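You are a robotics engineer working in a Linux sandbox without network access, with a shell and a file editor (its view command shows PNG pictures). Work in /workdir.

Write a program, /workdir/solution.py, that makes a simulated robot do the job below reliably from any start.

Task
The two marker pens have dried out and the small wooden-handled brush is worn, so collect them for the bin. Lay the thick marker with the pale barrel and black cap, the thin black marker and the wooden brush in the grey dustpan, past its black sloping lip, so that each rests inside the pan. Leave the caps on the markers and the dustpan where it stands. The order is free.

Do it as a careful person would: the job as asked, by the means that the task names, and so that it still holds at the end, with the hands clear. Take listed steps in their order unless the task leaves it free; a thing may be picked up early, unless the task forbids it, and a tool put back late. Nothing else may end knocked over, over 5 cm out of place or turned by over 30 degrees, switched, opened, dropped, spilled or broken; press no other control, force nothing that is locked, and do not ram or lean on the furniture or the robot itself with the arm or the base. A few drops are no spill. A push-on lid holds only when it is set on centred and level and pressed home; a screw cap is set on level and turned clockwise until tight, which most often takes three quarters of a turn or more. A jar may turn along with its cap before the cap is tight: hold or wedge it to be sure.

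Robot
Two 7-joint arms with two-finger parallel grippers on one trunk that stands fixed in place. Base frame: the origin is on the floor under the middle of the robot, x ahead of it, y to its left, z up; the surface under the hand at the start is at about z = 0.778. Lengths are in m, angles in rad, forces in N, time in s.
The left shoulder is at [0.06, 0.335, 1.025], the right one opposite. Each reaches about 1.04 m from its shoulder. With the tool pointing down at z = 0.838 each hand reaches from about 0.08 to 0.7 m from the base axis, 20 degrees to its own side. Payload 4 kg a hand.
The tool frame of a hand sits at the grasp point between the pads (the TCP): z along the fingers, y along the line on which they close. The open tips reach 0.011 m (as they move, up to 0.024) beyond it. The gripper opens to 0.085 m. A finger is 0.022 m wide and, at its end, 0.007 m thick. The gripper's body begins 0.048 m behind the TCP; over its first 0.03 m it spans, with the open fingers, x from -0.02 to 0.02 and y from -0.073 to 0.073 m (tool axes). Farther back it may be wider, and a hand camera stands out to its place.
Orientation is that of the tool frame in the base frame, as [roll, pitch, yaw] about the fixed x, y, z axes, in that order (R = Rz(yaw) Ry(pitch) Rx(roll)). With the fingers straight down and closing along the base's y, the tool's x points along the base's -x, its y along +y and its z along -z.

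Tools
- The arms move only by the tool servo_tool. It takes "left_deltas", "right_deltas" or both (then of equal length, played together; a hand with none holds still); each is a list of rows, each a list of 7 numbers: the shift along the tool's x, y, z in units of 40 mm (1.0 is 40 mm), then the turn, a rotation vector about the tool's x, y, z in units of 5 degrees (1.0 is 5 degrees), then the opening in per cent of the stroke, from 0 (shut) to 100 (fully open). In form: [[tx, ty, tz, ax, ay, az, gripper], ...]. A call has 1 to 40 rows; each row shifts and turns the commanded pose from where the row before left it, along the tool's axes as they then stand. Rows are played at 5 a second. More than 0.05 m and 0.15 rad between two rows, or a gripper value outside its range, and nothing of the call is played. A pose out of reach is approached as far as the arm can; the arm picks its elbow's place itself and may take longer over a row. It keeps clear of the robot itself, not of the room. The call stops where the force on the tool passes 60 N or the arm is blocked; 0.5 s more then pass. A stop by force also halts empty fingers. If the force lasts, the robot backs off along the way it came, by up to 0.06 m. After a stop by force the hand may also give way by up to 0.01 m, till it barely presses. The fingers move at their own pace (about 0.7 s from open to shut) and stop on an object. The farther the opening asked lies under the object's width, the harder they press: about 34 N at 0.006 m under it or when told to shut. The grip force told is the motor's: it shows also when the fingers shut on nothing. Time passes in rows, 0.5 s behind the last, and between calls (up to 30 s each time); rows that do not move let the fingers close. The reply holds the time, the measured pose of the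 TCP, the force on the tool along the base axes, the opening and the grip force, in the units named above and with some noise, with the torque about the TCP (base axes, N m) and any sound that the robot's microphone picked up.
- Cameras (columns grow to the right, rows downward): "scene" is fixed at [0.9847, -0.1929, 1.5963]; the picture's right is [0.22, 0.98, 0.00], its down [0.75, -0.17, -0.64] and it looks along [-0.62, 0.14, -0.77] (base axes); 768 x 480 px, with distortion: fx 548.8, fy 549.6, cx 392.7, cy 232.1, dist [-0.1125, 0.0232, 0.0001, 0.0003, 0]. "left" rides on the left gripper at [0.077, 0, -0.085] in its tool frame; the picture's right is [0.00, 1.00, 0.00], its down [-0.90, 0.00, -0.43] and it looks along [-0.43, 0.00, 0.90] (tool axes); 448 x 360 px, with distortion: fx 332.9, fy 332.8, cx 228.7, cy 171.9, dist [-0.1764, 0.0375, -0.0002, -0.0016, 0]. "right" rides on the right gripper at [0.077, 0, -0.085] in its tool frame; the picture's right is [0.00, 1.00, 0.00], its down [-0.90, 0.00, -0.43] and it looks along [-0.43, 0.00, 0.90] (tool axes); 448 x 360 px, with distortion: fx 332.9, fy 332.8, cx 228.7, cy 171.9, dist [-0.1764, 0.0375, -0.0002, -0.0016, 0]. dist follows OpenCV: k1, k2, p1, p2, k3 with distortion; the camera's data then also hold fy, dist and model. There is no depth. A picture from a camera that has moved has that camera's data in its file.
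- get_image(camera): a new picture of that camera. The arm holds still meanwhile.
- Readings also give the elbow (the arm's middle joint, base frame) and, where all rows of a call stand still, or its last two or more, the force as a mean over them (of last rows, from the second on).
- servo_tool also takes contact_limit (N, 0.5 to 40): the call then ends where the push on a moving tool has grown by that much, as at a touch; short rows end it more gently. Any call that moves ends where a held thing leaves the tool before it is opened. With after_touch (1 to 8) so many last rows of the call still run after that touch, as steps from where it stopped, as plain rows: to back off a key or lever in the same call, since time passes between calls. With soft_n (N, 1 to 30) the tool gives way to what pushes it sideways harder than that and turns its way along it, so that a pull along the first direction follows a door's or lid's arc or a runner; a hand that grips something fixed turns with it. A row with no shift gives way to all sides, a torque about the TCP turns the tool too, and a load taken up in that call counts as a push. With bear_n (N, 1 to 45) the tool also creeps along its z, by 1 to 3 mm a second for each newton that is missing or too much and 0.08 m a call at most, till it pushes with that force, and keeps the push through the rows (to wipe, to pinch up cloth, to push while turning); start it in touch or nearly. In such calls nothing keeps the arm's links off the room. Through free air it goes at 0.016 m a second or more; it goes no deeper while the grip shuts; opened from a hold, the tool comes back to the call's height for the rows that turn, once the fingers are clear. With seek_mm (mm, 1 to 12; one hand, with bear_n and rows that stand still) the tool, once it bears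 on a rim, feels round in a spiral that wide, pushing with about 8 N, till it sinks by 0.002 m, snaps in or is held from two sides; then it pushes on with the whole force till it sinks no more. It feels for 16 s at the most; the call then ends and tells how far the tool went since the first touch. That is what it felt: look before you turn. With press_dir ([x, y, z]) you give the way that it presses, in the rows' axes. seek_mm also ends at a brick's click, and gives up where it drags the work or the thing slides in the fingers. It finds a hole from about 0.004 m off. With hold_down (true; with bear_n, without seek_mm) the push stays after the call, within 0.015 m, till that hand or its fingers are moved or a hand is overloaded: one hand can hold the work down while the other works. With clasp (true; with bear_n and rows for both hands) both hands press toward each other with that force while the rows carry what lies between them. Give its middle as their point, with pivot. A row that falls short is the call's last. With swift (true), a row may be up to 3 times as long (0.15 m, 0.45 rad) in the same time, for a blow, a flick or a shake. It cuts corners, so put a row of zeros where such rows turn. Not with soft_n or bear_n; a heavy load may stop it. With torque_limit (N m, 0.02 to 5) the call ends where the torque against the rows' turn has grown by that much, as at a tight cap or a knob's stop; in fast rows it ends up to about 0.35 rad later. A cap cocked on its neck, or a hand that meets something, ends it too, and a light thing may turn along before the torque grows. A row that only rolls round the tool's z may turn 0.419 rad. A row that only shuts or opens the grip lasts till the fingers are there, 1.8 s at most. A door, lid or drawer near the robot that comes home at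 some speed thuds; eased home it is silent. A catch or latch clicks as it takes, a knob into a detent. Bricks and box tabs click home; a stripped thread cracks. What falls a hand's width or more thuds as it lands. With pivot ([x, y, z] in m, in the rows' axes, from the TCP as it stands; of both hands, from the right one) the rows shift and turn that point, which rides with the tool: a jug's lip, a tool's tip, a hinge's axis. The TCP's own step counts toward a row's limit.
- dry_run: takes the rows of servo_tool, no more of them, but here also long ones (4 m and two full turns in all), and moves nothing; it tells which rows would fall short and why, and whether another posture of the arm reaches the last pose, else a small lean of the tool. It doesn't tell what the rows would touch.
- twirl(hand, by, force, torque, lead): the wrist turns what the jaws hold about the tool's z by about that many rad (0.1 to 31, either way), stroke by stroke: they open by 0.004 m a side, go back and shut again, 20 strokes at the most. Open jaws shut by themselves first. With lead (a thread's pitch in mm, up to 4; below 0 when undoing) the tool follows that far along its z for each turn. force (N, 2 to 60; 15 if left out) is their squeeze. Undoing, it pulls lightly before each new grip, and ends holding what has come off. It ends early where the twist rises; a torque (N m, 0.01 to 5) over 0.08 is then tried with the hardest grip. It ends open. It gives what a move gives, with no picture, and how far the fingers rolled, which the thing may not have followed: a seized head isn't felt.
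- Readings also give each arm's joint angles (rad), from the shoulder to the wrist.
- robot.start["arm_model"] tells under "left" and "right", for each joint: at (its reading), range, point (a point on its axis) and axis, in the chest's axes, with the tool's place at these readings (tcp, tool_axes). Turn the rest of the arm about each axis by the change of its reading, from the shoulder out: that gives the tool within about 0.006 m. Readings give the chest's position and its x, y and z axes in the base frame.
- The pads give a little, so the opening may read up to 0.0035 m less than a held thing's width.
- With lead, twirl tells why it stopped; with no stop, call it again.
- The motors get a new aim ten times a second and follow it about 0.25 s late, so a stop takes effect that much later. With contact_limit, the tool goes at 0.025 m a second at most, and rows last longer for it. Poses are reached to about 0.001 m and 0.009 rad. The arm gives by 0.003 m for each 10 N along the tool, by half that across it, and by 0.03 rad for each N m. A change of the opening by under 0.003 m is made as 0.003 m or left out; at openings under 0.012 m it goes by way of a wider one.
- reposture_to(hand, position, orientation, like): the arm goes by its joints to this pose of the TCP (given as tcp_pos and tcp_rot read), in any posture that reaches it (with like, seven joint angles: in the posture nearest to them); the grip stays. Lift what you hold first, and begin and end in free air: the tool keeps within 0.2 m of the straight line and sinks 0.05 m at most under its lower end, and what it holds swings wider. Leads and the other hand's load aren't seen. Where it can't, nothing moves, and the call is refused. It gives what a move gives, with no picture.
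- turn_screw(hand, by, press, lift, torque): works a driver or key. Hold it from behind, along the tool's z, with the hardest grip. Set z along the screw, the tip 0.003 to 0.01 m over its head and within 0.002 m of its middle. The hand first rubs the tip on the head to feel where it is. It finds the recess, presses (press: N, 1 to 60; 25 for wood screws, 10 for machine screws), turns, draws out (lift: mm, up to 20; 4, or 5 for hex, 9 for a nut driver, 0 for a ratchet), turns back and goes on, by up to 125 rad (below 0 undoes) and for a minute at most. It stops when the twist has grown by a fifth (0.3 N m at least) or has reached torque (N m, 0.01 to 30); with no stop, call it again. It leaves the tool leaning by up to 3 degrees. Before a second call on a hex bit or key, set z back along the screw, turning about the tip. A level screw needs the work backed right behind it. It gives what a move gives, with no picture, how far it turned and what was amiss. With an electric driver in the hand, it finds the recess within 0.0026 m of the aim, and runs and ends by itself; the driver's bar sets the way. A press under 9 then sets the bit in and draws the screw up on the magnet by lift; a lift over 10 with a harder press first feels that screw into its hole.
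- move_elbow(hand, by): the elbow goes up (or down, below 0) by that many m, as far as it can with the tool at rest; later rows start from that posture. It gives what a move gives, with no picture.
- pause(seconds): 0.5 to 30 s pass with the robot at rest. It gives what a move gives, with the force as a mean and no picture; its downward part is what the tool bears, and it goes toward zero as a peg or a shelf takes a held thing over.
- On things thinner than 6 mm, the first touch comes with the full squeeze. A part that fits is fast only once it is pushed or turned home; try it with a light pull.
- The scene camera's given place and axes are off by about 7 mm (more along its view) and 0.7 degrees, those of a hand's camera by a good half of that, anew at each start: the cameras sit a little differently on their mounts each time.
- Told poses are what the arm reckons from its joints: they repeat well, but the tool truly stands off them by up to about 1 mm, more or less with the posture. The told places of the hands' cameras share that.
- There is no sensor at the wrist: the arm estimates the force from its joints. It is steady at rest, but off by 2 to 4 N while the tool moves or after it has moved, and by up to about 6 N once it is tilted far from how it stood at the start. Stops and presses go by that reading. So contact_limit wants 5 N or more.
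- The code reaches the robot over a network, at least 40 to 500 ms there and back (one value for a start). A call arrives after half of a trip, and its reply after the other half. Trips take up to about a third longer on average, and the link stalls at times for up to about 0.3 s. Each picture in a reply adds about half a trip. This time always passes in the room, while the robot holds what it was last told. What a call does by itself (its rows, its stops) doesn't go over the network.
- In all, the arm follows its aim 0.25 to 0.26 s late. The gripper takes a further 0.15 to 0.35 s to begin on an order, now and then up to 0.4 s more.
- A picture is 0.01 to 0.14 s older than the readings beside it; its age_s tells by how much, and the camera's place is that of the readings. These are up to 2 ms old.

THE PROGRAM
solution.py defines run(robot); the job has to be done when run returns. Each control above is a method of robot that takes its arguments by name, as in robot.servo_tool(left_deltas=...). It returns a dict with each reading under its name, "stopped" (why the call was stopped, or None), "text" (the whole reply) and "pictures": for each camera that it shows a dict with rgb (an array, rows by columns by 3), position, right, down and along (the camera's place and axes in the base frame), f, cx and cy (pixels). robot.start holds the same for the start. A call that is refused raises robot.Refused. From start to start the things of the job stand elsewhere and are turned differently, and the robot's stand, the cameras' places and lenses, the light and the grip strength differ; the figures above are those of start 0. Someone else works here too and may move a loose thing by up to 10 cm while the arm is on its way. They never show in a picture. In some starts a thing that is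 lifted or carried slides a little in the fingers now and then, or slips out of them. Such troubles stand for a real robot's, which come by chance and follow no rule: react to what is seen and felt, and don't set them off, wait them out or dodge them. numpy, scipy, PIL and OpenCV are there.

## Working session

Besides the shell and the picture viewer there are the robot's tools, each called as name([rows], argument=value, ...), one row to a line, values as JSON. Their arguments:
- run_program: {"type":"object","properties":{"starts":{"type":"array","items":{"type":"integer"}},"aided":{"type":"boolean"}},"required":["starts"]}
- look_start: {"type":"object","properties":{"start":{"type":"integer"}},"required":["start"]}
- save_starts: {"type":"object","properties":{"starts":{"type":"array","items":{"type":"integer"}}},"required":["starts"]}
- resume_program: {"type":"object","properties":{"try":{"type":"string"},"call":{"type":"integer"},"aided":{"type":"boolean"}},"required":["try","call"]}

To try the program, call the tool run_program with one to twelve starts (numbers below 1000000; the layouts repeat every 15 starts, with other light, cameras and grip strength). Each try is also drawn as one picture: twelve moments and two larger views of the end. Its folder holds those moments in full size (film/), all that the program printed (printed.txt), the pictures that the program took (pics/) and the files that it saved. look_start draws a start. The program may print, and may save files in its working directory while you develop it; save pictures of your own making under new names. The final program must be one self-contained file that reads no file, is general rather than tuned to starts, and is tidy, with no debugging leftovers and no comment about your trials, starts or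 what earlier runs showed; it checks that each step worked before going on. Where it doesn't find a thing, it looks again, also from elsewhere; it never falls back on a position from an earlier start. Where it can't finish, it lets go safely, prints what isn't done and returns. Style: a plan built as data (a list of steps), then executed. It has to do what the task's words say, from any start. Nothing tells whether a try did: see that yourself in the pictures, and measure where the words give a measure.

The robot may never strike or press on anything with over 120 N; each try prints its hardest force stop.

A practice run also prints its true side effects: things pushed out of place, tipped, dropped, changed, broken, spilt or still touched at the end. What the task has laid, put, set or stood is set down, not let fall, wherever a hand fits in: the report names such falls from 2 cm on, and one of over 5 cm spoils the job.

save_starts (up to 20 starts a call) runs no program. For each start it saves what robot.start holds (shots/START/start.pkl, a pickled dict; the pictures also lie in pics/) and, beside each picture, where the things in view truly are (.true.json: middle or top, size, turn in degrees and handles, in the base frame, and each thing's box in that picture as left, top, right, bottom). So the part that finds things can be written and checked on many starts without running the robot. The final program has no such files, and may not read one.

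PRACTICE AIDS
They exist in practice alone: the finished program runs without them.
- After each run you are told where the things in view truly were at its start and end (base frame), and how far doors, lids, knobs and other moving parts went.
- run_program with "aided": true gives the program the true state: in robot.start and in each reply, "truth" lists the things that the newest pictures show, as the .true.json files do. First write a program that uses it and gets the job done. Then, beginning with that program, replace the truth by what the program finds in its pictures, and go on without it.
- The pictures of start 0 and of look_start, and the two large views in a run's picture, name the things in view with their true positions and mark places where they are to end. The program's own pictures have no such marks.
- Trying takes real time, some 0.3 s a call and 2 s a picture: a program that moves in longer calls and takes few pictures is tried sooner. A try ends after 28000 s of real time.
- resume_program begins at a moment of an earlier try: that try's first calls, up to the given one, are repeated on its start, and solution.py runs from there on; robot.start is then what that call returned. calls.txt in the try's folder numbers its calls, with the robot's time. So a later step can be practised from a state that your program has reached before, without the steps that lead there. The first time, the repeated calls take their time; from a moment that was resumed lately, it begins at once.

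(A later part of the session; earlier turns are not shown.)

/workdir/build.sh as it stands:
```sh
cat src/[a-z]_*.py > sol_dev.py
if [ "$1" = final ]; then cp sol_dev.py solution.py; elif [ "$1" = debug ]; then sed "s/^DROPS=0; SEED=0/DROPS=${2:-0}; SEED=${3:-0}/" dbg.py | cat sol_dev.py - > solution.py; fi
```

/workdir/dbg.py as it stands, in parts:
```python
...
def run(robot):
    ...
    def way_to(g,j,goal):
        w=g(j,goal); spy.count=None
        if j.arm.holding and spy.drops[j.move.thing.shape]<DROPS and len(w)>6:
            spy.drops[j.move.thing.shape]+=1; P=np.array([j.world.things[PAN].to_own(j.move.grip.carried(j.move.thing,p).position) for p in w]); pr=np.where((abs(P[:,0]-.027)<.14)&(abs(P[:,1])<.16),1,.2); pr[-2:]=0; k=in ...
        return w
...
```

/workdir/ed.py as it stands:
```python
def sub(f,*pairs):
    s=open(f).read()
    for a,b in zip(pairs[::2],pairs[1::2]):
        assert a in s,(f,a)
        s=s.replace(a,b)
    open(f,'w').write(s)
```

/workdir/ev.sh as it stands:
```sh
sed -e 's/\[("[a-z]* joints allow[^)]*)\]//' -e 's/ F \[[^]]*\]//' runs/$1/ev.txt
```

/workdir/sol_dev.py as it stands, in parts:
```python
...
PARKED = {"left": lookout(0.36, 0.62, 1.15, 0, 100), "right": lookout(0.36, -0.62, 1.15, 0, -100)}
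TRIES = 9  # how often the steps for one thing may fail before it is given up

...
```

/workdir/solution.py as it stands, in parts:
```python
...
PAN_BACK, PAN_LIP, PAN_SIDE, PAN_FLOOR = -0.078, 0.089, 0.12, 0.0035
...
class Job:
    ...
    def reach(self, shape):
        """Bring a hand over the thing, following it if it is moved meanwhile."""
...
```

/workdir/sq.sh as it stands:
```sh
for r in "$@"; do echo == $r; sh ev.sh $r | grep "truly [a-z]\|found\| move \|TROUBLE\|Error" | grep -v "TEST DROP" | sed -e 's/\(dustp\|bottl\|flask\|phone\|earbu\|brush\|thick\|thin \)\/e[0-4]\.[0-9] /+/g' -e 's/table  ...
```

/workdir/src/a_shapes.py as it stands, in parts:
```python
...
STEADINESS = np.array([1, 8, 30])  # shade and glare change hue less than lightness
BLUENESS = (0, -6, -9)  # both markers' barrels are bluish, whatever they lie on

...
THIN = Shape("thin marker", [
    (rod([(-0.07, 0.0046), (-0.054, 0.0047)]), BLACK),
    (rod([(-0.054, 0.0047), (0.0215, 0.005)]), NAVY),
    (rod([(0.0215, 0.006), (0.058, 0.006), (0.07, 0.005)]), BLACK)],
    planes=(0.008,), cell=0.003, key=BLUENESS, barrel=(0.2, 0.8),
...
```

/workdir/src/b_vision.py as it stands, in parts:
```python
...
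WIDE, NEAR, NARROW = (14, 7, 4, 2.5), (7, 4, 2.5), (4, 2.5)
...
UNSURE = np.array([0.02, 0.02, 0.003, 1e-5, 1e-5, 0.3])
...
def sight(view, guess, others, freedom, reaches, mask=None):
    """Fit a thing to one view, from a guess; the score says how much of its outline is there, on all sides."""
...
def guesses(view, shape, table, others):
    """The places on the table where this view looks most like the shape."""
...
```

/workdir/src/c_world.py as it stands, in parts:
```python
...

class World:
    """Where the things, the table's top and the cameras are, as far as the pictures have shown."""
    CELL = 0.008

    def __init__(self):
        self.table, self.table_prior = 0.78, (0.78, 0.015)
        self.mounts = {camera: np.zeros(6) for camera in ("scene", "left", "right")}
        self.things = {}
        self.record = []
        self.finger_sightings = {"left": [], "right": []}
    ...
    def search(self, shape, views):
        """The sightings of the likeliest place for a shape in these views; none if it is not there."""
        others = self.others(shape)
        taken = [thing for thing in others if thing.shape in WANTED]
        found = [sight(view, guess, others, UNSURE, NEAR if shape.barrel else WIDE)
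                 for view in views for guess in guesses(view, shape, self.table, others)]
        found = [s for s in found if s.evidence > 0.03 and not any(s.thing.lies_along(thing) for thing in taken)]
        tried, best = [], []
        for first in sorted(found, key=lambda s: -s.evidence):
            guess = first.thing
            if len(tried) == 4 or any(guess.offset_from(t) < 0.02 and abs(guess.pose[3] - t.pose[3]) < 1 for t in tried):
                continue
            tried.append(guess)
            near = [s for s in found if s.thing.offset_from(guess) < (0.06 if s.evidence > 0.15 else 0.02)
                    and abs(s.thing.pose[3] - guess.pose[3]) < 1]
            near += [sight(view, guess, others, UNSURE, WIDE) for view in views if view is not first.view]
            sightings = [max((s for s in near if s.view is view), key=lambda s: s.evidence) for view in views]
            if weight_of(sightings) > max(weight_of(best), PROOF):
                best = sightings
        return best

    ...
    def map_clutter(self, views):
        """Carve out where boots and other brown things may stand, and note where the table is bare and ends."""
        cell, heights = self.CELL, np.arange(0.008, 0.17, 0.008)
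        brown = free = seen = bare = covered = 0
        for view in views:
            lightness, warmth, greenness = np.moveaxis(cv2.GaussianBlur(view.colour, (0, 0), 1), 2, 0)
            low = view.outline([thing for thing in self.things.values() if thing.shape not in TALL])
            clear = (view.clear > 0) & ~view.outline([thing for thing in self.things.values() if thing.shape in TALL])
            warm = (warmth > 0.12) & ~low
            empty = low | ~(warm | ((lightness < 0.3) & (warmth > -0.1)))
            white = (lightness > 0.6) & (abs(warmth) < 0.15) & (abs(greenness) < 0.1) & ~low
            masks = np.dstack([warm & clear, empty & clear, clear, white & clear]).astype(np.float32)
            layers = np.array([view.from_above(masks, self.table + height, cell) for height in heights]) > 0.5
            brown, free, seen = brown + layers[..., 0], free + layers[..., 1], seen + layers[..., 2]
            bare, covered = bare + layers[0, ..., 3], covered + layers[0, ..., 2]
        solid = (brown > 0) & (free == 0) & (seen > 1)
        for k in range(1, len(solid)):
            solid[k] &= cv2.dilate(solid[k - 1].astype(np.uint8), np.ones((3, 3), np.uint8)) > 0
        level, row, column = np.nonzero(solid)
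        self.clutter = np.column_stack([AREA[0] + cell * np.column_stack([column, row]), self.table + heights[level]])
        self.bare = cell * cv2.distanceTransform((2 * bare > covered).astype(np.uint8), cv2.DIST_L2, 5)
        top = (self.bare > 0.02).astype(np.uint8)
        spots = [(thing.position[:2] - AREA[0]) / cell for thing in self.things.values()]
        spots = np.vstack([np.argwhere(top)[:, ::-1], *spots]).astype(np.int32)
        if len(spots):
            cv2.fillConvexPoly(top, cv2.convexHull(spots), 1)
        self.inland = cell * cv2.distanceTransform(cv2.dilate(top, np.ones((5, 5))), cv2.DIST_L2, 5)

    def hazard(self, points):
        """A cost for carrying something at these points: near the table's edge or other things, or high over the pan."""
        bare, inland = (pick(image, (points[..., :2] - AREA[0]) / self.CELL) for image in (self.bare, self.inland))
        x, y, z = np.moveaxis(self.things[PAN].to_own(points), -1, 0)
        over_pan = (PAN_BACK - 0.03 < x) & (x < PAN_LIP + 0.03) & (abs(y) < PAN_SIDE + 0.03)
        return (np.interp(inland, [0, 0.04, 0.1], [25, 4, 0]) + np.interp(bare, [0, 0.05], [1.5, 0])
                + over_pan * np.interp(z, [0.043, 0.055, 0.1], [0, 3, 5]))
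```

View /workdir/v/a.png

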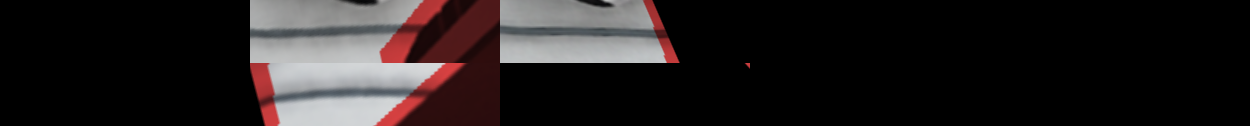

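```bash
cd /workdir && python - <<'E'
from ed import sub
sub('src/a_shapes.py','BLUENESS = (0, -6, -9) ','BLUENESS = (0, -3.5, -18) ','(-0.054, 0.0047)','(-0.0525, 0.0047)','(0.0215, 0.005)','(0.02, 0.005)','(0.0215, 0.006)','(0.02, 0.006)')
sub('src/c_world.py',
'''        found = [sight(view, guess, others, UNSURE, NEAR if shape.barrel else WIDE)
                 for view in views for guess in guesses(view, shape, self.table, others)]
''','''        last_seen = [thing for thing in self.record if thing.shape is shape][-1:]
        found = [sight(view, guess, others, UNSURE, NEAR if shape.barrel else WIDE)
                 for view in views for guess in (*last_seen, *guesses(view, shape, self.table, others))]
''')
E
sh build.sh; python t18.py 2>&1 | head -5;  time python t17.py 2>&1 | tail -40 | cut -c1-200
```

```text
multiprocessing.pool.RemoteTraceback: 
"""
Traceback (most recent call last):
011_109_1 | thin  e5 w0.33 r1.00*0.84 s0.93*1.00
011_109_2 | thin  e7 w0.41 r1.00*0.88 s0.94*1.00
016_121_3 | thin  e14 w0.53 r0.98*1.00 s0.98*1.00 l0.97*1.00
016_127_5 | thin  e-1 w0.00 r1.00*1.00 s0.99*1.00
016_127_7 | thin  e3 w0.32 r0.98*1.00 s0.93*1.00
[[ 0.76  1.46  2.37  4.79  7.13]
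 [ 0.67  0.73  0.83  0.95  0.98]
 [ 0.    0.    0.    0.    0.  ]
 [-1.    1.88  3.11  4.87 14.46]
 [ 0.    0.83  0.94  1.    1.  ]
 [ 0.    0.    0.    0.    0.08]] 3.166044334042857
real	3m4.485s
user	6m3.108s
sys	0m0.745s
```

```bash
cd /workdir && python - <<'E'
from ed import sub
sub('src/c_world.py','''        """A cost for carrying something at these points: near the table's edge or other things, or high over the pan."""
''','''        """A cost for carrying something where it would fall far, or come to lie out of the fingers' reach."""
''','''                + over_pan * np.interp(z, [0.043, 0.055, 0.1], [0, 3, 5]))''',
'''                + over_pan * (np.interp(z, [0.043, 0.055, 0.1], [0, 3, 5]) + np.interp(x, [-0.05, -0.025], [15, 0])))''')
sub('dbg.py',',1,.2); pr',',1,.8); pr')
E
sh build.sh debug 2 2; sed -i 's/^TRIES = 9/TRIES = 6/' solution.py;  python t6.py 2>&1 | tail -12 | cut -c1-200
```

```text
011_start105 | r pan n31 h53/45 t3.2+0.1 | l pan n30 h54/45 t0.8+0.3 | r pan n23 h48/46 t1.2+0.1
011_start106 | l pan n22 h40/40 t0.9+0.3 | l pan n26 h48/42 t0.6+0.2 | l pan n14 h35/35 t0.8+0.1
011_start107 | l pan n23 h50/44 t1.0+0.3 | l pan n31 h49/48 t0.6+0.4 | l pan n13 h44/44 t0.8+0.1
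011_start108 | l pan n23 h50/40 t0.8+0.3 | l pan n30 h51/40 t0.6+0.4 | l pan n12 h35/35 t0.7+0.1
011_start109 | l pan n28 h80/80 t1.0+0.3 | l pan n30 h79/79 t0.6+0.4 | r pan n39 h36/36 t3.3+0.2
009_start110 | l pan n27 h51/51 t0.9+0.1 | l pan n28 h66/45 t0.6+0.4 | l pan n23 h45/45 t0.8+0.3
009_start111 | l pan n21 h54/48 t0.9+0.3 | l pan n28 h53/36 t0.5+0.2 | l pan n17 h36/36 t0.8+0.2
011_start112 | l pan n24 h80/80 t1.0+0.3 | l pan n41 h77/56 t0.5+0.2 | r pan n38 h122/44 t2.6+0.1
011_start113 | l pan n26 h79/74 t0.9+0.2 | l pan n30 h79/71 t0.6+0.2 | l pan n18 h72/71 t0.8+0.1
011_start102 | r pan n44 h69/48 t1.9+0.3 | l pan n36 h80/79 t0.6+0.4 | r pan n38 h74/42 t3.0+0.2
009_start103 | l pan n23 h50/44 t1.0+0.3 | l pan n30 h49/35 t0.6+0.4 | l pan n17 h35/35 t0.8+0.1
009_start104 | l pan n27 h80/80 t0.9+0.3 | l pan n33 h78/78 t0.6+0.4 | r pan n36 h105/35 t3.3+0.1
```

View /workdir/v/a.png

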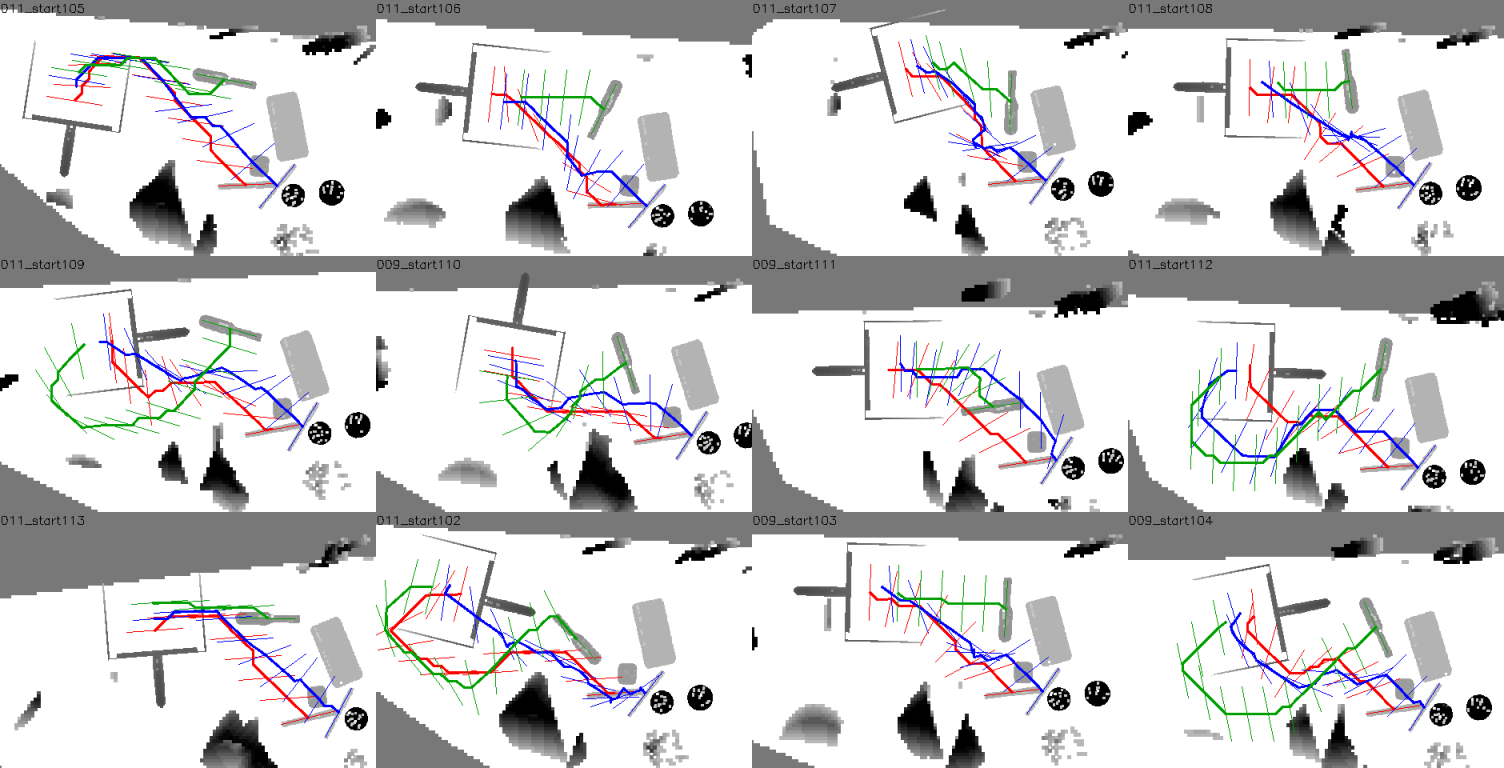

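```bash
cd /workdir && python - <<'E'
from ed import sub
sub('src/c_world.py',
'''        self.bare = cell * cv2.distanceTransform((2 * bare > covered).astype(np.uint8), cv2.DIST_L2, 5)
''','''        self.bare = cell * depth_in(2 * bare > covered)
''',
'''        self.inland = cell * cv2.distanceTransform(cv2.dilate(top, np.ones((5, 5))), cv2.DIST_L2, 5)
''','''        self.inland = cell * np.minimum(depth_in(cv2.dilate(top, np.ones((5, 5)))), 3 * depth_in(~solid[2]))
''',
'''class World:
''','''def depth_in(mask):
    """How many cells each cell lies inside the mask."""
    return cv2.distanceTransform(mask.astype(np.uint8), cv2.DIST_L2, 5)


class World:
''',
'''        over_pan = (PAN_BACK - 0.03 < x) & (x < PAN_LIP + 0.03) & (abs(y) < PAN_SIDE + 0.03)
''','''        over_pan = (PAN_BACK - 0.015 < x) & (x < PAN_LIP + 0.03) & (abs(y) < PAN_SIDE + 0.015)
''','[15, 0])))','[12, 0])))')
E
sh build.sh debug 2 2; sed -i 's/^TRIES = 9/TRIES = 6/' solution.py; rm v/w_*; python t6.py 2>&1 | tail -12 | cut -c1-200
```

```text
011_start105 | r pan n31 h53/45 t3.6+0.1 | l pan n30 h53/45 t1.2+0.3 | r pan n23 h48/46 t1.2+0.1
011_start106 | l pan n22 h40/39 t0.9+0.3 | l pan n26 h48/42 t0.6+0.2 | l pan n31 h38/38 t0.8+0.3
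011_start107 | l pan n23 h50/44 t1.1+0.3 | l pan n30 h50/47 t0.6+0.4 | l pan n13 h44/44 t0.8+0.1
011_start108 | l pan n23 h50/40 t0.8+0.4 | l pan n30 h59/40 t0.6+0.4 | l pan n12 h35/35 t0.8+0.1
011_start109 | l pan n24 h81/79 t1.0+0.3 | l pan n29 h79/79 t0.6+0.4 | r pan n39 h36/36 t3.3+0.2
009_start110 | l pan n27 h51/51 t0.9+0.2 | l pan n26 h71/50 t0.6+0.4 | l pan n23 h45/45 t0.8+0.3
009_start111 | l pan n22 h50/46 t0.9+0.3 | l pan n26 h52/38 t0.5+0.2 | l pan n20 h35/35 t0.8+0.3
011_start112 | l pan n23 h83/83 t1.1+0.3 | l pan n41 h77/56 t0.5+0.2 | r pan n38 h121/44 t2.7+0.1
011_start113 | l pan n25 h79/74 t0.9+0.1 | l pan n31 h80/80 t0.6+0.3 | l pan n18 h72/70 t0.9+0.1
011_start102 | r pan n45 h61/47 t1.9+0.3 | l pan n31 h83/79 t0.6+0.5 | r pan n42 h74/41 t3.1+0.2
009_start103 | l pan n23 h50/36 t1.0+0.3 | l pan n30 h49/35 t0.6+0.4 | l pan n17 h35/35 t0.8+0.1
009_start104 | l pan n23 h80/79 t0.9+0.3 | l pan n28 h79/79 t0.6+0.4 | r pan n36 h105/35 t3.3+0.1
```

View /workdir/v/a.png

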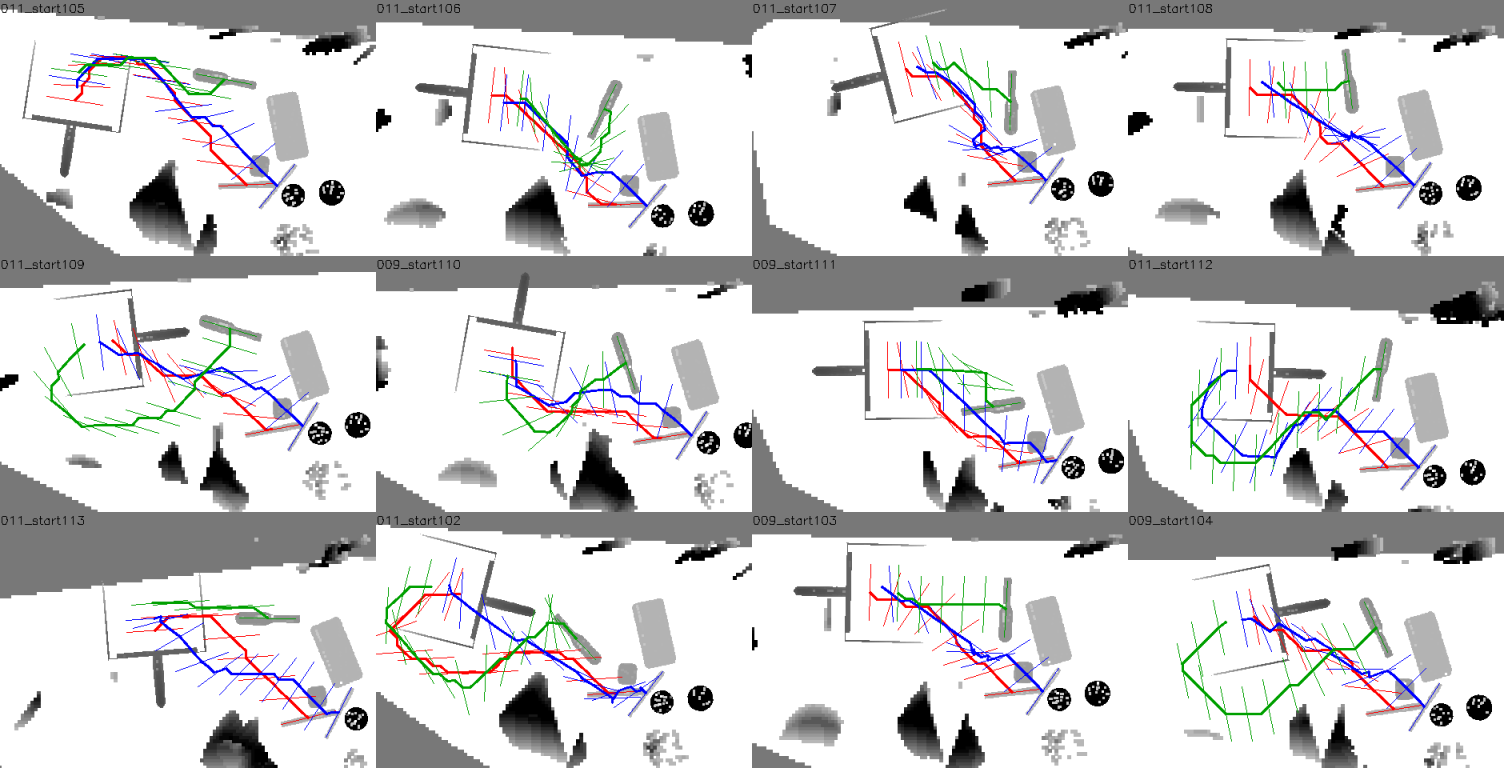

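run_program(starts=[128,129,130,131,132,133,134], aided=true)

```text
start 128: the program ran to its end; ended at 980 s after 336 calls; force stops 0; side effects: marker thick on the floor; marker thick/cap on the floor; picture: runs/017_start128/film.png
truly, at the start (base frame, m): thick marker middle [0.716, 0.225, 0.788], turned 14.0 degrees; dustpan top [0.479, -0.154, 0.786], turned -175.0 degrees; thin marker middle [0.706, 0.303, 0.786], turned -116.0 degrees; suede brush middle [0.466, 0.128, 0.795], turned -91.0 degrees; flask cap middle [0.689, 0.44, 0.985], turned -84.0 degrees; bottle cap middle [0.716, 0.348, 0.953], turned -84.0 degrees; vacuum flask middle [0.689, 0.44, 0.878], turned -84.0 degrees; drinking bottle middle [0.716, 0.348, 0.867], turned -84.0 degrees; mobile phone middle [0.55, 0.299, 0.786], turned -68.0 degrees; thin marker cap middle [0.661, 0.326, 0.788], turned -116.0 degrees; earbud case lid middle [0.661, 0.251, 0.799], turned to -0.0 degrees (shut 0.0, open 105.0); earbud case middle [0.661, 0.25, 0.787], turned -84.0 degrees; thick marker cap middle [0.704, 0.273, 0.79], turned 14.0 degrees; dustpan middle [0.517, -0.151, 0.813], turned -175.0 degrees; peanut middle [0.792, 0.399, 0.788], turned 56.0 degrees; peanut middle [0.799, 0.339, 0.788], turned -53.0 degrees
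truly, at the end (base frame, m): thick marker middle [0.143, -0.245, 0.035], turned 26.0 degrees; dustpan top [0.479, -0.154, 0.786], turned -175.0 degrees; thin marker middle [0.455, -0.147, 0.79], turned 174.0 degrees; suede brush middle [0.418, -0.145, 0.799], turned 95.0 degrees; dustpan middle [0.517, -0.151, 0.813], turned -175.0 degrees; thin marker cap middle [0.459, -0.096, 0.79], turned 174.0 degrees; flask cap middle [0.689, 0.44, 0.985], turned -84.0 degrees; top boot upper from the left pile of two middle [0.626, -0.521, 0.856]; bottom boot upper from the left pile of two middle [0.627, -0.521, 0.847]; single boot upper from beside the row middle [0.801, 0.064, 0.834]
truly, parts that move: earbud case lid turns from 0 (shut) to 105 (open) degrees: -0 at the start, -0 to -0 on the way, -0 at the end
carry: TEST DROP
carry: TEST DROP
reach: things round the thick marker keep moving
carry: TEST DROP
carry: TEST DROP
carry: TEST DROP
carry: TEST DROP
reach: the thick marker is nowhere to be seen
reach: the thick marker is nowhere to be seen
reach: the thick marker is nowhere to be seen
Not in the dustpan: thick marker.

start 129: the program ran to its end; ended at 512 s after 212 calls; force stops 0; side effects: none; picture: runs/017_start129/film.png
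truly, at the start (base frame, m): thick marker middle [0.648, 0.151, 0.787], turned 14.0 degrees; dustpan top [0.419, -0.158, 0.785], turned 106.0 degrees; thin marker middle [0.637, 0.229, 0.785], turned -116.0 degrees; suede brush middle [0.517, 0.077, 0.793], turned -150.0 degrees; flask cap middle [0.62, 0.365, 0.984], turned -83.0 degrees; bottle cap middle [0.647, 0.273, 0.951], turned -83.0 degrees; dustpan middle [0.43, -0.194, 0.811], turned 106.0 degrees; vacuum flask middle [0.62, 0.365, 0.876], turned -83.0 degrees; drinking bottle middle [0.647, 0.273, 0.865], turned -83.0 degrees; mobile phone middle [0.482, 0.224, 0.784], turned -67.0 degrees; thin marker cap middle [0.592, 0.252, 0.786], turned -116.0 degrees; single boot upper from beside the row middle [0.733, -0.011, 0.833]; earbud case lid middle [0.592, 0.176, 0.797], turned to -0.0 degrees (shut 0.0, open 105.0); earbud case middle [0.592, 0.176, 0.786], turned -83.0 degrees; thick marker cap middle [0.635, 0.198, 0.788], turned 14.0 degrees; peanut middle [0.723, 0.325, 0.786], turned 56.0 degrees
truly, at the end (base frame, m): thick marker middle [0.418, -0.177, 0.791], turned 106.0 degrees; dustpan top [0.42, -0.158, 0.785], turned 106.0 degrees; thin marker middle [0.409, -0.147, 0.789], turned 107.0 degrees; suede brush middle [0.404, -0.108, 0.798], turned -164.0 degrees; flask cap middle [0.62, 0.365, 0.984], turned -83.0 degrees; dustpan middle [0.43, -0.195, 0.811], turned 106.0 degrees; thick marker cap middle [0.465, -0.163, 0.791], turned 106.0 degrees; thin marker cap middle [0.457, -0.133, 0.79], turned 107.0 degrees; bottle cap middle [0.647, 0.273, 0.951], turned -83.0 degrees; vacuum flask middle [0.62, 0.365, 0.876], turned -83.0 degrees; drinking bottle middle [0.647, 0.273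, 0.865], turned -83.0 degrees; mobile phone middle [0.482, 0.224, 0.784], turned -67.0 degrees; earbud case lid middle [0.592, 0.176, 0.797], turned to -0.0 degrees (shut 0.0, open 105.0); single boot upper from beside the row middle [0.733, -0.011, 0.833]; earbud case middle [0.592, 0.176, 0.786], turned -83.0 degrees
truly, parts that move: earbud case lid turns from 0 (shut) to 105 (open) degrees: -0 at the start, -0 to -0 on the way, -0 at the end
carry: TEST DROP
carry: TEST DROP
carry: TEST DROP
carry: TEST DROP
carry: TEST DROP
Both markers and the brush lie in the dustpan.

start 130: the program ran to its end; ended at 593 s after 235 calls; force stops 0; side effects: none; picture: runs/017_start130/film.png
truly, at the start (base frame, m): thick marker middle [0.656, 0.192, 0.783], turned 13.0 degrees; dustpan top [0.47, -0.156, 0.781], turned 9.0 degrees; thin marker middle [0.647, 0.271, 0.781], turned -117.0 degrees; suede brush middle [0.484, 0.09, 0.79], turned -70.0 degrees; flask cap middle [0.632, 0.408, 0.98], turned -85.0 degrees; bottle cap middle [0.657, 0.315, 0.948], turned -85.0 degrees; dustpan middle [0.432, -0.161, 0.807], turned 9.0 degrees; mobile phone middle [0.491, 0.27, 0.78], turned -69.0 degrees; drinking bottle middle [0.657, 0.315, 0.862], turned -85.0 degrees; earbud case lid middle [0.601, 0.219, 0.794], turned to -0.0 degrees (shut 0.0, open 105.0); vacuum flask middle [0.632, 0.408, 0.873], turned -85.0 degrees; earbud case middle [0.601, 0.218, 0.782], turned -85.0 degrees; thin marker cap middle [0.602, 0.295, 0.782], turned -117.0 degrees; thick marker cap middle [0.645, 0.241, 0.784], turned 13.0 degrees; single boot upper from beside the row middle [0.737, 0.029, 0.829]
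truly, at the end (base frame, m): thick marker middle [0.454, -0.164, 0.787], turned -171.0 degrees; dustpan top [0.469, -0.156, 0.781], turned 9.0 degrees; thin marker middle [0.483, -0.15, 0.785], turned 9.0 degrees; suede brush middle [0.521, -0.149, 0.796], turned -81.0 degrees; dustpan middle [0.432, -0.162, 0.807], turned 9.0 degrees; thick marker cap middle [0.446, -0.116, 0.787], turned -171.0 degrees; thin marker cap middle [0.492, -0.2, 0.786], turned 9.0 degrees; flask cap middle [0.632, 0.408, 0.98], turned -85.0 degrees; bottle cap middle [0.657, 0.315, 0.948], turned -85.0 degrees; vacuum flask middle [0.632, 0.408, 0.873], turned -85.0 degrees; drinking bottle middle [0.657, 0.315, 0.862], turned -85.0 degrees; mobile phone middle [0.491, 0.27, 0.78], turned -69.0 degrees; single boot upper from beside the row middle [0.738, 0.029, 0.829]; earbud case lid middle [0.601, 0.219, 0.794], turned to -0.0 degrees (shut 0.0, open 105.0); earbud case middle [0.601, 0.218, 0.782], turned -85.0 degrees; tie cord middle [0.695, -0.426, 0.769]
truly, parts that move: earbud case lid turns from 0 (shut) to 105 (open) degrees: -0 at the start, -0 to -0 on the way, -0 at the end
carry: TEST DROP
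carry: TEST DROP
carry: TEST DROP
carry: TEST DROP
carry: TEST DROP
carry: stopped in row 5 (left hand): the held thing left the tool; the commanded pose is now the measured one
Both markers and the brush lie in the dustpan.

start 131: the program ran to its end; ended at 739 s after 284 calls; force stops 0; side effects: none; picture: runs/017_start131/film.png
truly, at the start (base frame, m): thick marker middle [0.691, 0.02, 0.787], turned 1.0 degrees; dustpan top [0.419, -0.268, 0.785], turned 84.0 degrees; thin marker middle [0.699, 0.099, 0.785], turned -129.0 degrees; suede brush middle [0.463, -0.042, 0.793], turned 144.0 degrees; dustpan middle [0.415, -0.306, 0.811], turned 84.0 degrees; flask cap middle [0.712, 0.236, 0.984], turned -96.0 degrees; bottle cap middle [0.718, 0.14, 0.951], turned -96.0 degrees; single boot upper from beside the row middle [0.738, -0.156, 0.833]; mobile phone middle [0.546, 0.129, 0.784], turned -80.0 degrees; drinking bottle middle [0.718, 0.14, 0.865], turned -96.0 degrees; vacuum flask middle [0.712, 0.236, 0.876], turned -96.0 degrees; earbud case lid middle [0.643, 0.057, 0.797], turned to -0.0 degrees (shut 0.0, open 105.0); earbud case middle [0.643, 0.057, 0.786], turned -96.0 degrees; thin marker cap middle [0.66, 0.131, 0.786], turned -129.0 degrees; thick marker cap middle [0.69, 0.07, 0.788], turned 1.0 degrees; innermost boot upper from the row middle [0.794, -0.484, 0.824]
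truly, at the end (base frame, m): thick marker middle [0.414, -0.288, 0.791], turned -97.0 degrees; dustpan top [0.419, -0.268, 0.785], turned 83.0 degrees; thin marker middle [0.421, -0.272, 0.789], turned 83.0 degrees; suede brush middle [0.425, -0.216, 0.798], turned 174.0 degrees; dustpan middle [0.415, -0.306, 0.811], turned 83.0 degrees; thick marker cap middle [0.463, -0.293, 0.792], turned -97.0 degrees; thin marker cap middle [0.371, -0.265, 0.789], turned 83.0 degrees; flask cap middle [0.712, 0.236, 0.984], turned -96.0 degrees; bottle cap middle [0.718, 0.14, 0.951], turned -96.0 degrees; vacuum flask middle [0.712, 0.236, 0.876], turned -96.0 degrees; single boot upper from beside the row middle [0.738, -0.156, 0.833]; mobile phone middle [0.546, 0.129, 0.784], turned -80.0 degrees; drinking bottle middle [0.718, 0.14, 0.865], turned -96.0 degrees
truly, parts that move: earbud case lid turns from 0 (shut) to 105 (open) degrees: -0 at the start, -0 to -0 on the way, -0 at the end
carry: TEST DROP
carry: TEST DROP
carry: TEST DROP
carry: TEST DROP
grip: the fingers met something before they were round the thin marker
carry: TEST DROP
grip: the fingers met something before they were round the thin marker
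grip: the fingers met something before they were round the thin marker
grip: the fingers met something before they were round the thin marker
Both markers and the brush lie in the dustpan.

start 132: the program ran to its end; ended at 651 s after 270 calls; force stops 0; side effects: none; picture: runs/017_start132/film.png
truly, at the start (base frame, m): thick marker middle [0.654, 0.053, 0.784], turned 4.0 degrees; dustpan top [0.402, -0.342, 0.782], turned -104.0 degrees; thin marker middle [0.658, 0.131, 0.782], turned -126.0 degrees; suede brush middle [0.518, -0.039, 0.791], turned 43.0 degrees; bottle cap middle [0.675, 0.174, 0.949], turned -93.0 degrees; flask cap middle [0.664, 0.269, 0.981], turned -93.0 degrees; drinking bottle middle [0.675, 0.174, 0.863], turned -93.0 degrees; mobile phone middle [0.504, 0.154, 0.782], turned -77.0 degrees; vacuum flask middle [0.664, 0.269, 0.874], turned -93.0 degrees; earbud case lid middle [0.604, 0.087, 0.795], turned to -0.0 degrees (shut 0.0, open 105.0); thin marker cap middle [0.617, 0.162, 0.784], turned -126.0 degrees; earbud case middle [0.604, 0.087, 0.783], turned -93.0 degrees; thick marker cap middle [0.651, 0.102, 0.786], turned 4.0 degrees; dustpan middle [0.411, -0.305, 0.809], turned -104.0 degrees; peanut middle [0.755, 0.15, 0.783], turned -63.0 degrees; peanut middle [0.765, 0.18, 0.783], turned -23.0 degrees
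truly, at the end (base frame, m): thick marker middle [0.412, -0.332, 0.788], turned 75.0 degrees; dustpan top [0.402, -0.344, 0.782], turned -105.0 degrees; thin marker middle [0.394, -0.362, 0.786], turned -103.0 degrees; suede brush middle [0.402, -0.408, 0.795], turned 166.0 degrees; dustpan middle [0.412, -0.307, 0.809], turned -105.0 degrees; thick marker cap middle [0.364, -0.319, 0.789], turned 75.0 degrees; thin marker cap middle [0.443, -0.375, 0.786], turned -103.0 degrees; top boot upper from the left pile of two middle [0.438, -0.667, 0.852]; bottom boot upper from the left pile of two middle [0.439, -0.667, 0.843]; tie cord middle [0.598, -0.565, 0.77]; single boot upper from beside the row middle [0.71, -0.121, 0.83]; innermost boot upper from the row middle [0.784, -0.445, 0.821]; second boot upper from the row middle [0.794, -0.446, 0.833]
truly, parts that move: earbud case lid turns from 0 (shut) to 105 (open) degrees: -0 at the start, -0 to -0 on the way, -0 at the end
carry: TEST DROP
carry: TEST DROP
carry: TEST DROP
carry: TEST DROP
carry: TEST DROP
carry: TEST DROP
Both markers and the brush lie in the dustpan.

start 133: the program ran to its end; ended at 954 s after 366 calls; force stops 0; side effects: none; picture: runs/017_start133/film.png
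truly, at the start (base frame, m): thick marker middle [0.652, 0.105, 0.78], turned 6.0 degrees; dustpan top [0.402, -0.227, 0.778], turned 88.0 degrees; thin marker middle [0.652, 0.184, 0.778], turned -124.0 degrees; suede brush middle [0.444, 0.095, 0.787], turned -3.0 degrees; flask cap middle [0.653, 0.322, 0.977], turned -91.0 degrees; bottle cap middle [0.668, 0.227, 0.945], turned -91.0 degrees; vacuum flask middle [0.653, 0.322, 0.87], turned -91.0 degrees; drinking bottle middle [0.668, 0.227, 0.859], turned -91.0 degrees; dustpan middle [0.401, -0.265, 0.805], turned 88.0 degrees; mobile phone middle [0.498, 0.201, 0.778], turned -75.0 degrees; thin marker cap middle [0.611, 0.213, 0.78], turned -124.0 degrees; earbud case lid middle [0.601, 0.138, 0.791], turned to -0.0 degrees (shut 0.0, open 105.0); earbud case middle [0.601, 0.137, 0.779], turned -91.0 degrees; thick marker cap middle [0.647, 0.154, 0.782], turned 6.0 degrees; single boot upper from beside the row middle [0.715, -0.066, 0.826]; peanut middle [0.75, 0.268, 0.78], turned 48.0 degrees
truly, at the end (base frame, m): thick marker middle [0.406, -0.247, 0.784], turned 88.0 degrees; dustpan top [0.402, -0.227, 0.778], turned 88.0 degrees; thin marker middle [0.397, -0.216, 0.782], turned 89.0 degrees; suede brush middle [0.402, -0.175, 0.791], turned -2.0 degrees; dustpan middle [0.401, -0.265, 0.805], turned 88.0 degrees; thick marker cap middle [0.357, -0.245, 0.784], turned 88.0 degrees; thin marker cap middle [0.448, -0.218, 0.784], turned 89.0 degrees; flask cap middle [0.653, 0.322, 0.977], turned -91.0 degrees; bottle cap middle [0.668, 0.227, 0.945], turned -91.0 degrees; vacuum flask middle [0.653, 0.322, 0.87], turned -91.0 degrees; drinking bottle middle [0.668, 0.227, 0.859], turned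 -91.0 degrees; mobile phone middle [0.498, 0.201, 0.778], turned -75.0 degrees; single boot upper from beside the row middle [0.714, -0.067, 0.827]; earbud case lid middle [0.601, 0.138, 0.791], turned to -0.0 degrees (shut 0.0, open 105.0); earbud case middle [0.601, 0.137, 0.779], turned -91.0 degrees; tie cord middle [0.621, -0.514, 0.766]
truly, parts that move: earbud case lid turns from 0 (shut) to 105 (open) degrees: -0 at the start, -0 to -0 on the way, -0 at the end
carry: TEST DROP
reach: things round the thick marker keep moving
reach: things round the thick marker keep moving
carry: TEST DROP
carry: TEST DROP
carry: TEST DROP
carry: TEST DROP
reach: things round the thick marker keep moving
carry: TEST DROP
Both markers and the brush lie in the dustpan.

start 134: the program ran to its end; ended at 617 s after 254 calls; force stops 0; side effects: marker thick was dropped, not set down; thick marker was let fall 7 cm into its place; picture: runs/017_start134/film.png
truly, at the start (base frame, m): thick marker middle [0.695, 0.12, 0.785], turned 8.0 degrees; dustpan top [0.466, -0.241, 0.783], turned -79.0 degrees; thin marker middle [0.693, 0.199, 0.783], turned -122.0 degrees; suede brush middle [0.489, 0.081, 0.792], turned -155.0 degrees; flask cap middle [0.688, 0.336, 0.982], turned -89.0 degrees; bottle cap middle [0.706, 0.242, 0.95], turned -89.0 degrees; mobile phone middle [0.537, 0.209, 0.783], turned -73.0 degrees; vacuum flask middle [0.688, 0.336, 0.875], turned -89.0 degrees; drinking bottle middle [0.706, 0.242, 0.864], turned -89.0 degrees; thin marker cap middle [0.65, 0.226, 0.785], turned -122.0 degrees; earbud case lid middle [0.643, 0.15, 0.796], turned to -0.0 degrees (shut 0.0, open 105.0); dustpan middle [0.458, -0.204,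 0.81], turned -79.0 degrees; earbud case middle [0.643, 0.15, 0.784], turned -89.0 degrees; thick marker cap middle [0.688, 0.169, 0.787], turned 8.0 degrees; peanut middle [0.787, 0.286, 0.784], turned 50.0 degrees; peanut middle [0.788, 0.225, 0.784], turned -59.0 degrees
truly, at the end (base frame, m): thick marker middle [0.458, -0.225, 0.789], turned 101.0 degrees; dustpan top [0.466, -0.241, 0.783], turned -79.0 degrees; thin marker middle [0.463, -0.255, 0.787], turned 101.0 degrees; suede brush middle [0.477, -0.293, 0.798], turned -169.0 degrees; dustpan middle [0.458, -0.204, 0.81], turned -79.0 degrees; thick marker cap middle [0.506, -0.214, 0.789], turned 101.0 degrees; thin marker cap middle [0.513, -0.244, 0.787], turned 101.0 degrees; single boot upper from beside the row middle [0.764, -0.049, 0.831]; top boot upper from the left pile of two middle [0.535, -0.614, 0.853]; tie cord middle [0.687, -0.5, 0.771]; bottom boot upper from the left pile of two middle [0.536, -0.614, 0.844]
truly, parts that move: earbud case lid turns from 0 (shut) to 105 (open) degrees: -0 at the start, -0 to -0 on the way, -0 at the end
carry: TEST DROP
carry: TEST DROP
carry: TEST DROP
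carry: TEST DROP
carry: TEST DROP
carry: TEST DROP
Both markers and the brush lie in the dustpan.
```

```bash
cd /workdir && sh sq.sh $(cd runs; ls -d 017*) | grep -v "clear \[[1-3][0-9]\.0*, [1-3][0-9]" 
```

```text
== 017_start128
  87.3   truly thick [ -84 -235    8] -81 p-1
 151.7   truly thick [ 75 -52  14] -57 p-3
 194.5   TROUBLE reach things round the thick marker keep moving
 218.8   truly thick [ 75 -52  14] -57 p-3
 282.7   truly thin  [-197 -402   27] -49 p-1
 344.6   truly thin  [ -76 -228    5] -49 p-0
 508.6   truly brush [-32  -1  17] 83 p180
 508.6   found +++++++
 547.6   move left along 0.06 w 0.0314 [0. 0. 8.] clear [4.0, 8.0]
 638.2   truly brush [ 3 -8 24] 53 p171
 638.2   found +++++++
 676.2   move left along 0.018 w 0.0314 [ 0.  6. -4.] clear [6.0, 26.]
 713.3   TROUBLE reach the thick marker is nowhere to be seen
 783.1   truly brush [ 60 -14  18] -90 p180
 783.1   found +++++++
 783.1   TROUBLE reach the thick marker is nowhere to be seen
 868.6   truly brush [ 60 -14  18] -90 p180
 868.6   found +++++++
 868.6   TROUBLE reach the thick marker is nowhere to be seen
 951.7   truly brush [ 60 -14  18] -90 p180
 951.7   found +++++++
== 017_start129
  85.4   truly thick [ 162 -145    7] -69 p-0
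 111.2   move left along -0.058 w 0.0130 [180.  12.  -4.] clear [2.0, 22.0]
 151.2   truly thick [151 -71   7] -105 p-1
 254.4   truly thin  [ 267 -257   27] 8 p-1
 284.2   move left along -0.024 w 0.0092 [180.  24.   0.] clear [6.0, 30.0]
 326.9   truly thin  [ 166 -122    5] -70 p-2
 446.4   truly brush [ 74 -22  18] 100 p0
== 017_start130
  36.0   move left along -0.005 w 0.0133 [0. 0. 0.] clear [4.0, 24.0]
  85.8   truly thick [ 2  1 11] 90 p-0
 202.3   truly thin  [115  60   9] -110 p-2
 268.4   truly thin  [75 34 11] -105 p1
 382.3   truly brush [158 118  15] -88 p84
 451.9   truly brush [136  40  16] -102 p92
 494.7   TROUBLE carry stopped in row 5 (left hand): the held thing left the tool; the commanded pose is now the measure
 519.8   truly brush [56 10 19] -76 p83
 546.5   move left along 0.018 w 0.0270 [180.   6.   0.] clear [8.0, 30.0]
== 017_start131
  38.1   move left along -0.005 w 0.0133 [ 0.  0. -4.] clear [6.0, 20.0]
  82.8   truly thick [ 244 -146    7] -4 p-0
 162.5   truly thick [ 40 -44  11] -69 p-2
 228.0   move left along 0.046 w 0.0120 [ 0. 24. -4.] clear [2.0, 10.0]
 277.3   truly thin  [135 -29   5] 92 p-0
 348.9   truly thin  [-4  3  9] 90 p-0
 375.6   move left along 0.0 w 0.0092 [0. 6. 4.] clear [-2.0, 14.0]
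 384.2   TROUBLE grip the fingers met something before they were round the thin marker
 411.3   truly thin  [-4  3  9] 90 p-0
 484.8   truly brush [66 -8 18] 91 p0
 549.5   move left along -0.024 w 0.0092 [0. 6. 4.] clear [-2.0, 14.0]
 558.2   TROUBLE grip the fingers met something before they were round the thin marker
 585.1   truly thin  [-4  3  9] 90 p-0
 613.4   move left along -0.048 w 0.0091 [0. 6. 4.] clear [-2.0, 14.0]
 621.8   TROUBLE grip the fingers met something before they were round the thin marker
 648.9   truly thin  [-4  3  9] 90 p-0
 677.4   move left along 0.034 w 0.0120 [180.   0.  -4.] clear [-2.0, 14.0]
 686.2   TROUBLE grip the fingers met something before they were round the thin marker
 720.2   truly thin  [-4  3  9] 90 p-0
== 017_start132
  45.9   move right along -0.005 w 0.0133 [ 0. -6. -4.] clear [4.0, 22.0]
  89.2   truly thick [-271  118    7] 162 p-1
 109.6   move left along 0.058 w 0.0166 [ 0. 24. -8.] clear [16.0, 8.0]
 160.3   truly thick [106  69  12] -142 p-7
 236.2   move left along -0.048 w 0.0091 [ 0. -6. -4.] clear [22.0, 6.0]
 283.3   truly thin  [-220   78    5] 154 p-0
 351.7   truly thin  [-121   78    5] 119 p-0
 378.0   move left along 0.034 w 0.0120 [180.  18.   8.] clear [28.0, 8.0]
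 482.3   truly brush [-123   66   39] 138 p90
 568.7   truly brush [-18 167  14] 168 p180
 603.5   move right along 0.06 w 0.0314 [ 0. 12.  4.] clear [20.0, 6.0]
== 017_start133
  36.8   move left along -0.005 w 0.0133 [0. 0. 0.] clear [4.0, 24.0]
  85.7   truly thick [ 69 -15  12] 79 p-1
 132.1   TROUBLE reach things round the thick marker keep moving
 159.9   truly thick [ 69 -15  12] 79 p-1
 207.2   TROUBLE reach things round the thick marker keep moving
 233.1   truly thick [ 69 -15  12] 79 p-1
 299.0   truly thin  [ 417 -245    5] 46 p-2
 373.4   truly thin  [138 -72   7] -68 p-0
 502.9   truly brush [308 -12  14] -111 p0
 577.8   truly brush [320 -23  14] -132 p0
 671.2   TROUBLE reach things round the thick marker keep moving
 697.9   truly thick [ 69 -15  12] 79 p-1
 838.5   truly thick [ 198 -100    8] 61 p1
== 017_start134
  34.0   move left along -0.005 w 0.0133 [0. 0. 0.] clear [6.0, 24.0]
  80.6   truly thick [-123   59   34] 135 p21
 146.9   truly thick [-33   1  11] 91 p-0
 173.4   move right along -0.005 w 0.0133 [180.   0. -12.] clear [6.0, 4.0]
 269.1   truly thin  [-306  199    5] -161 p-2
 334.9   truly thin  [-220   82    5] 138 p-0
 477.3   truly brush [159  92  15] -70 p84
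 547.0   truly brush [165  51  15] -104 p84
```

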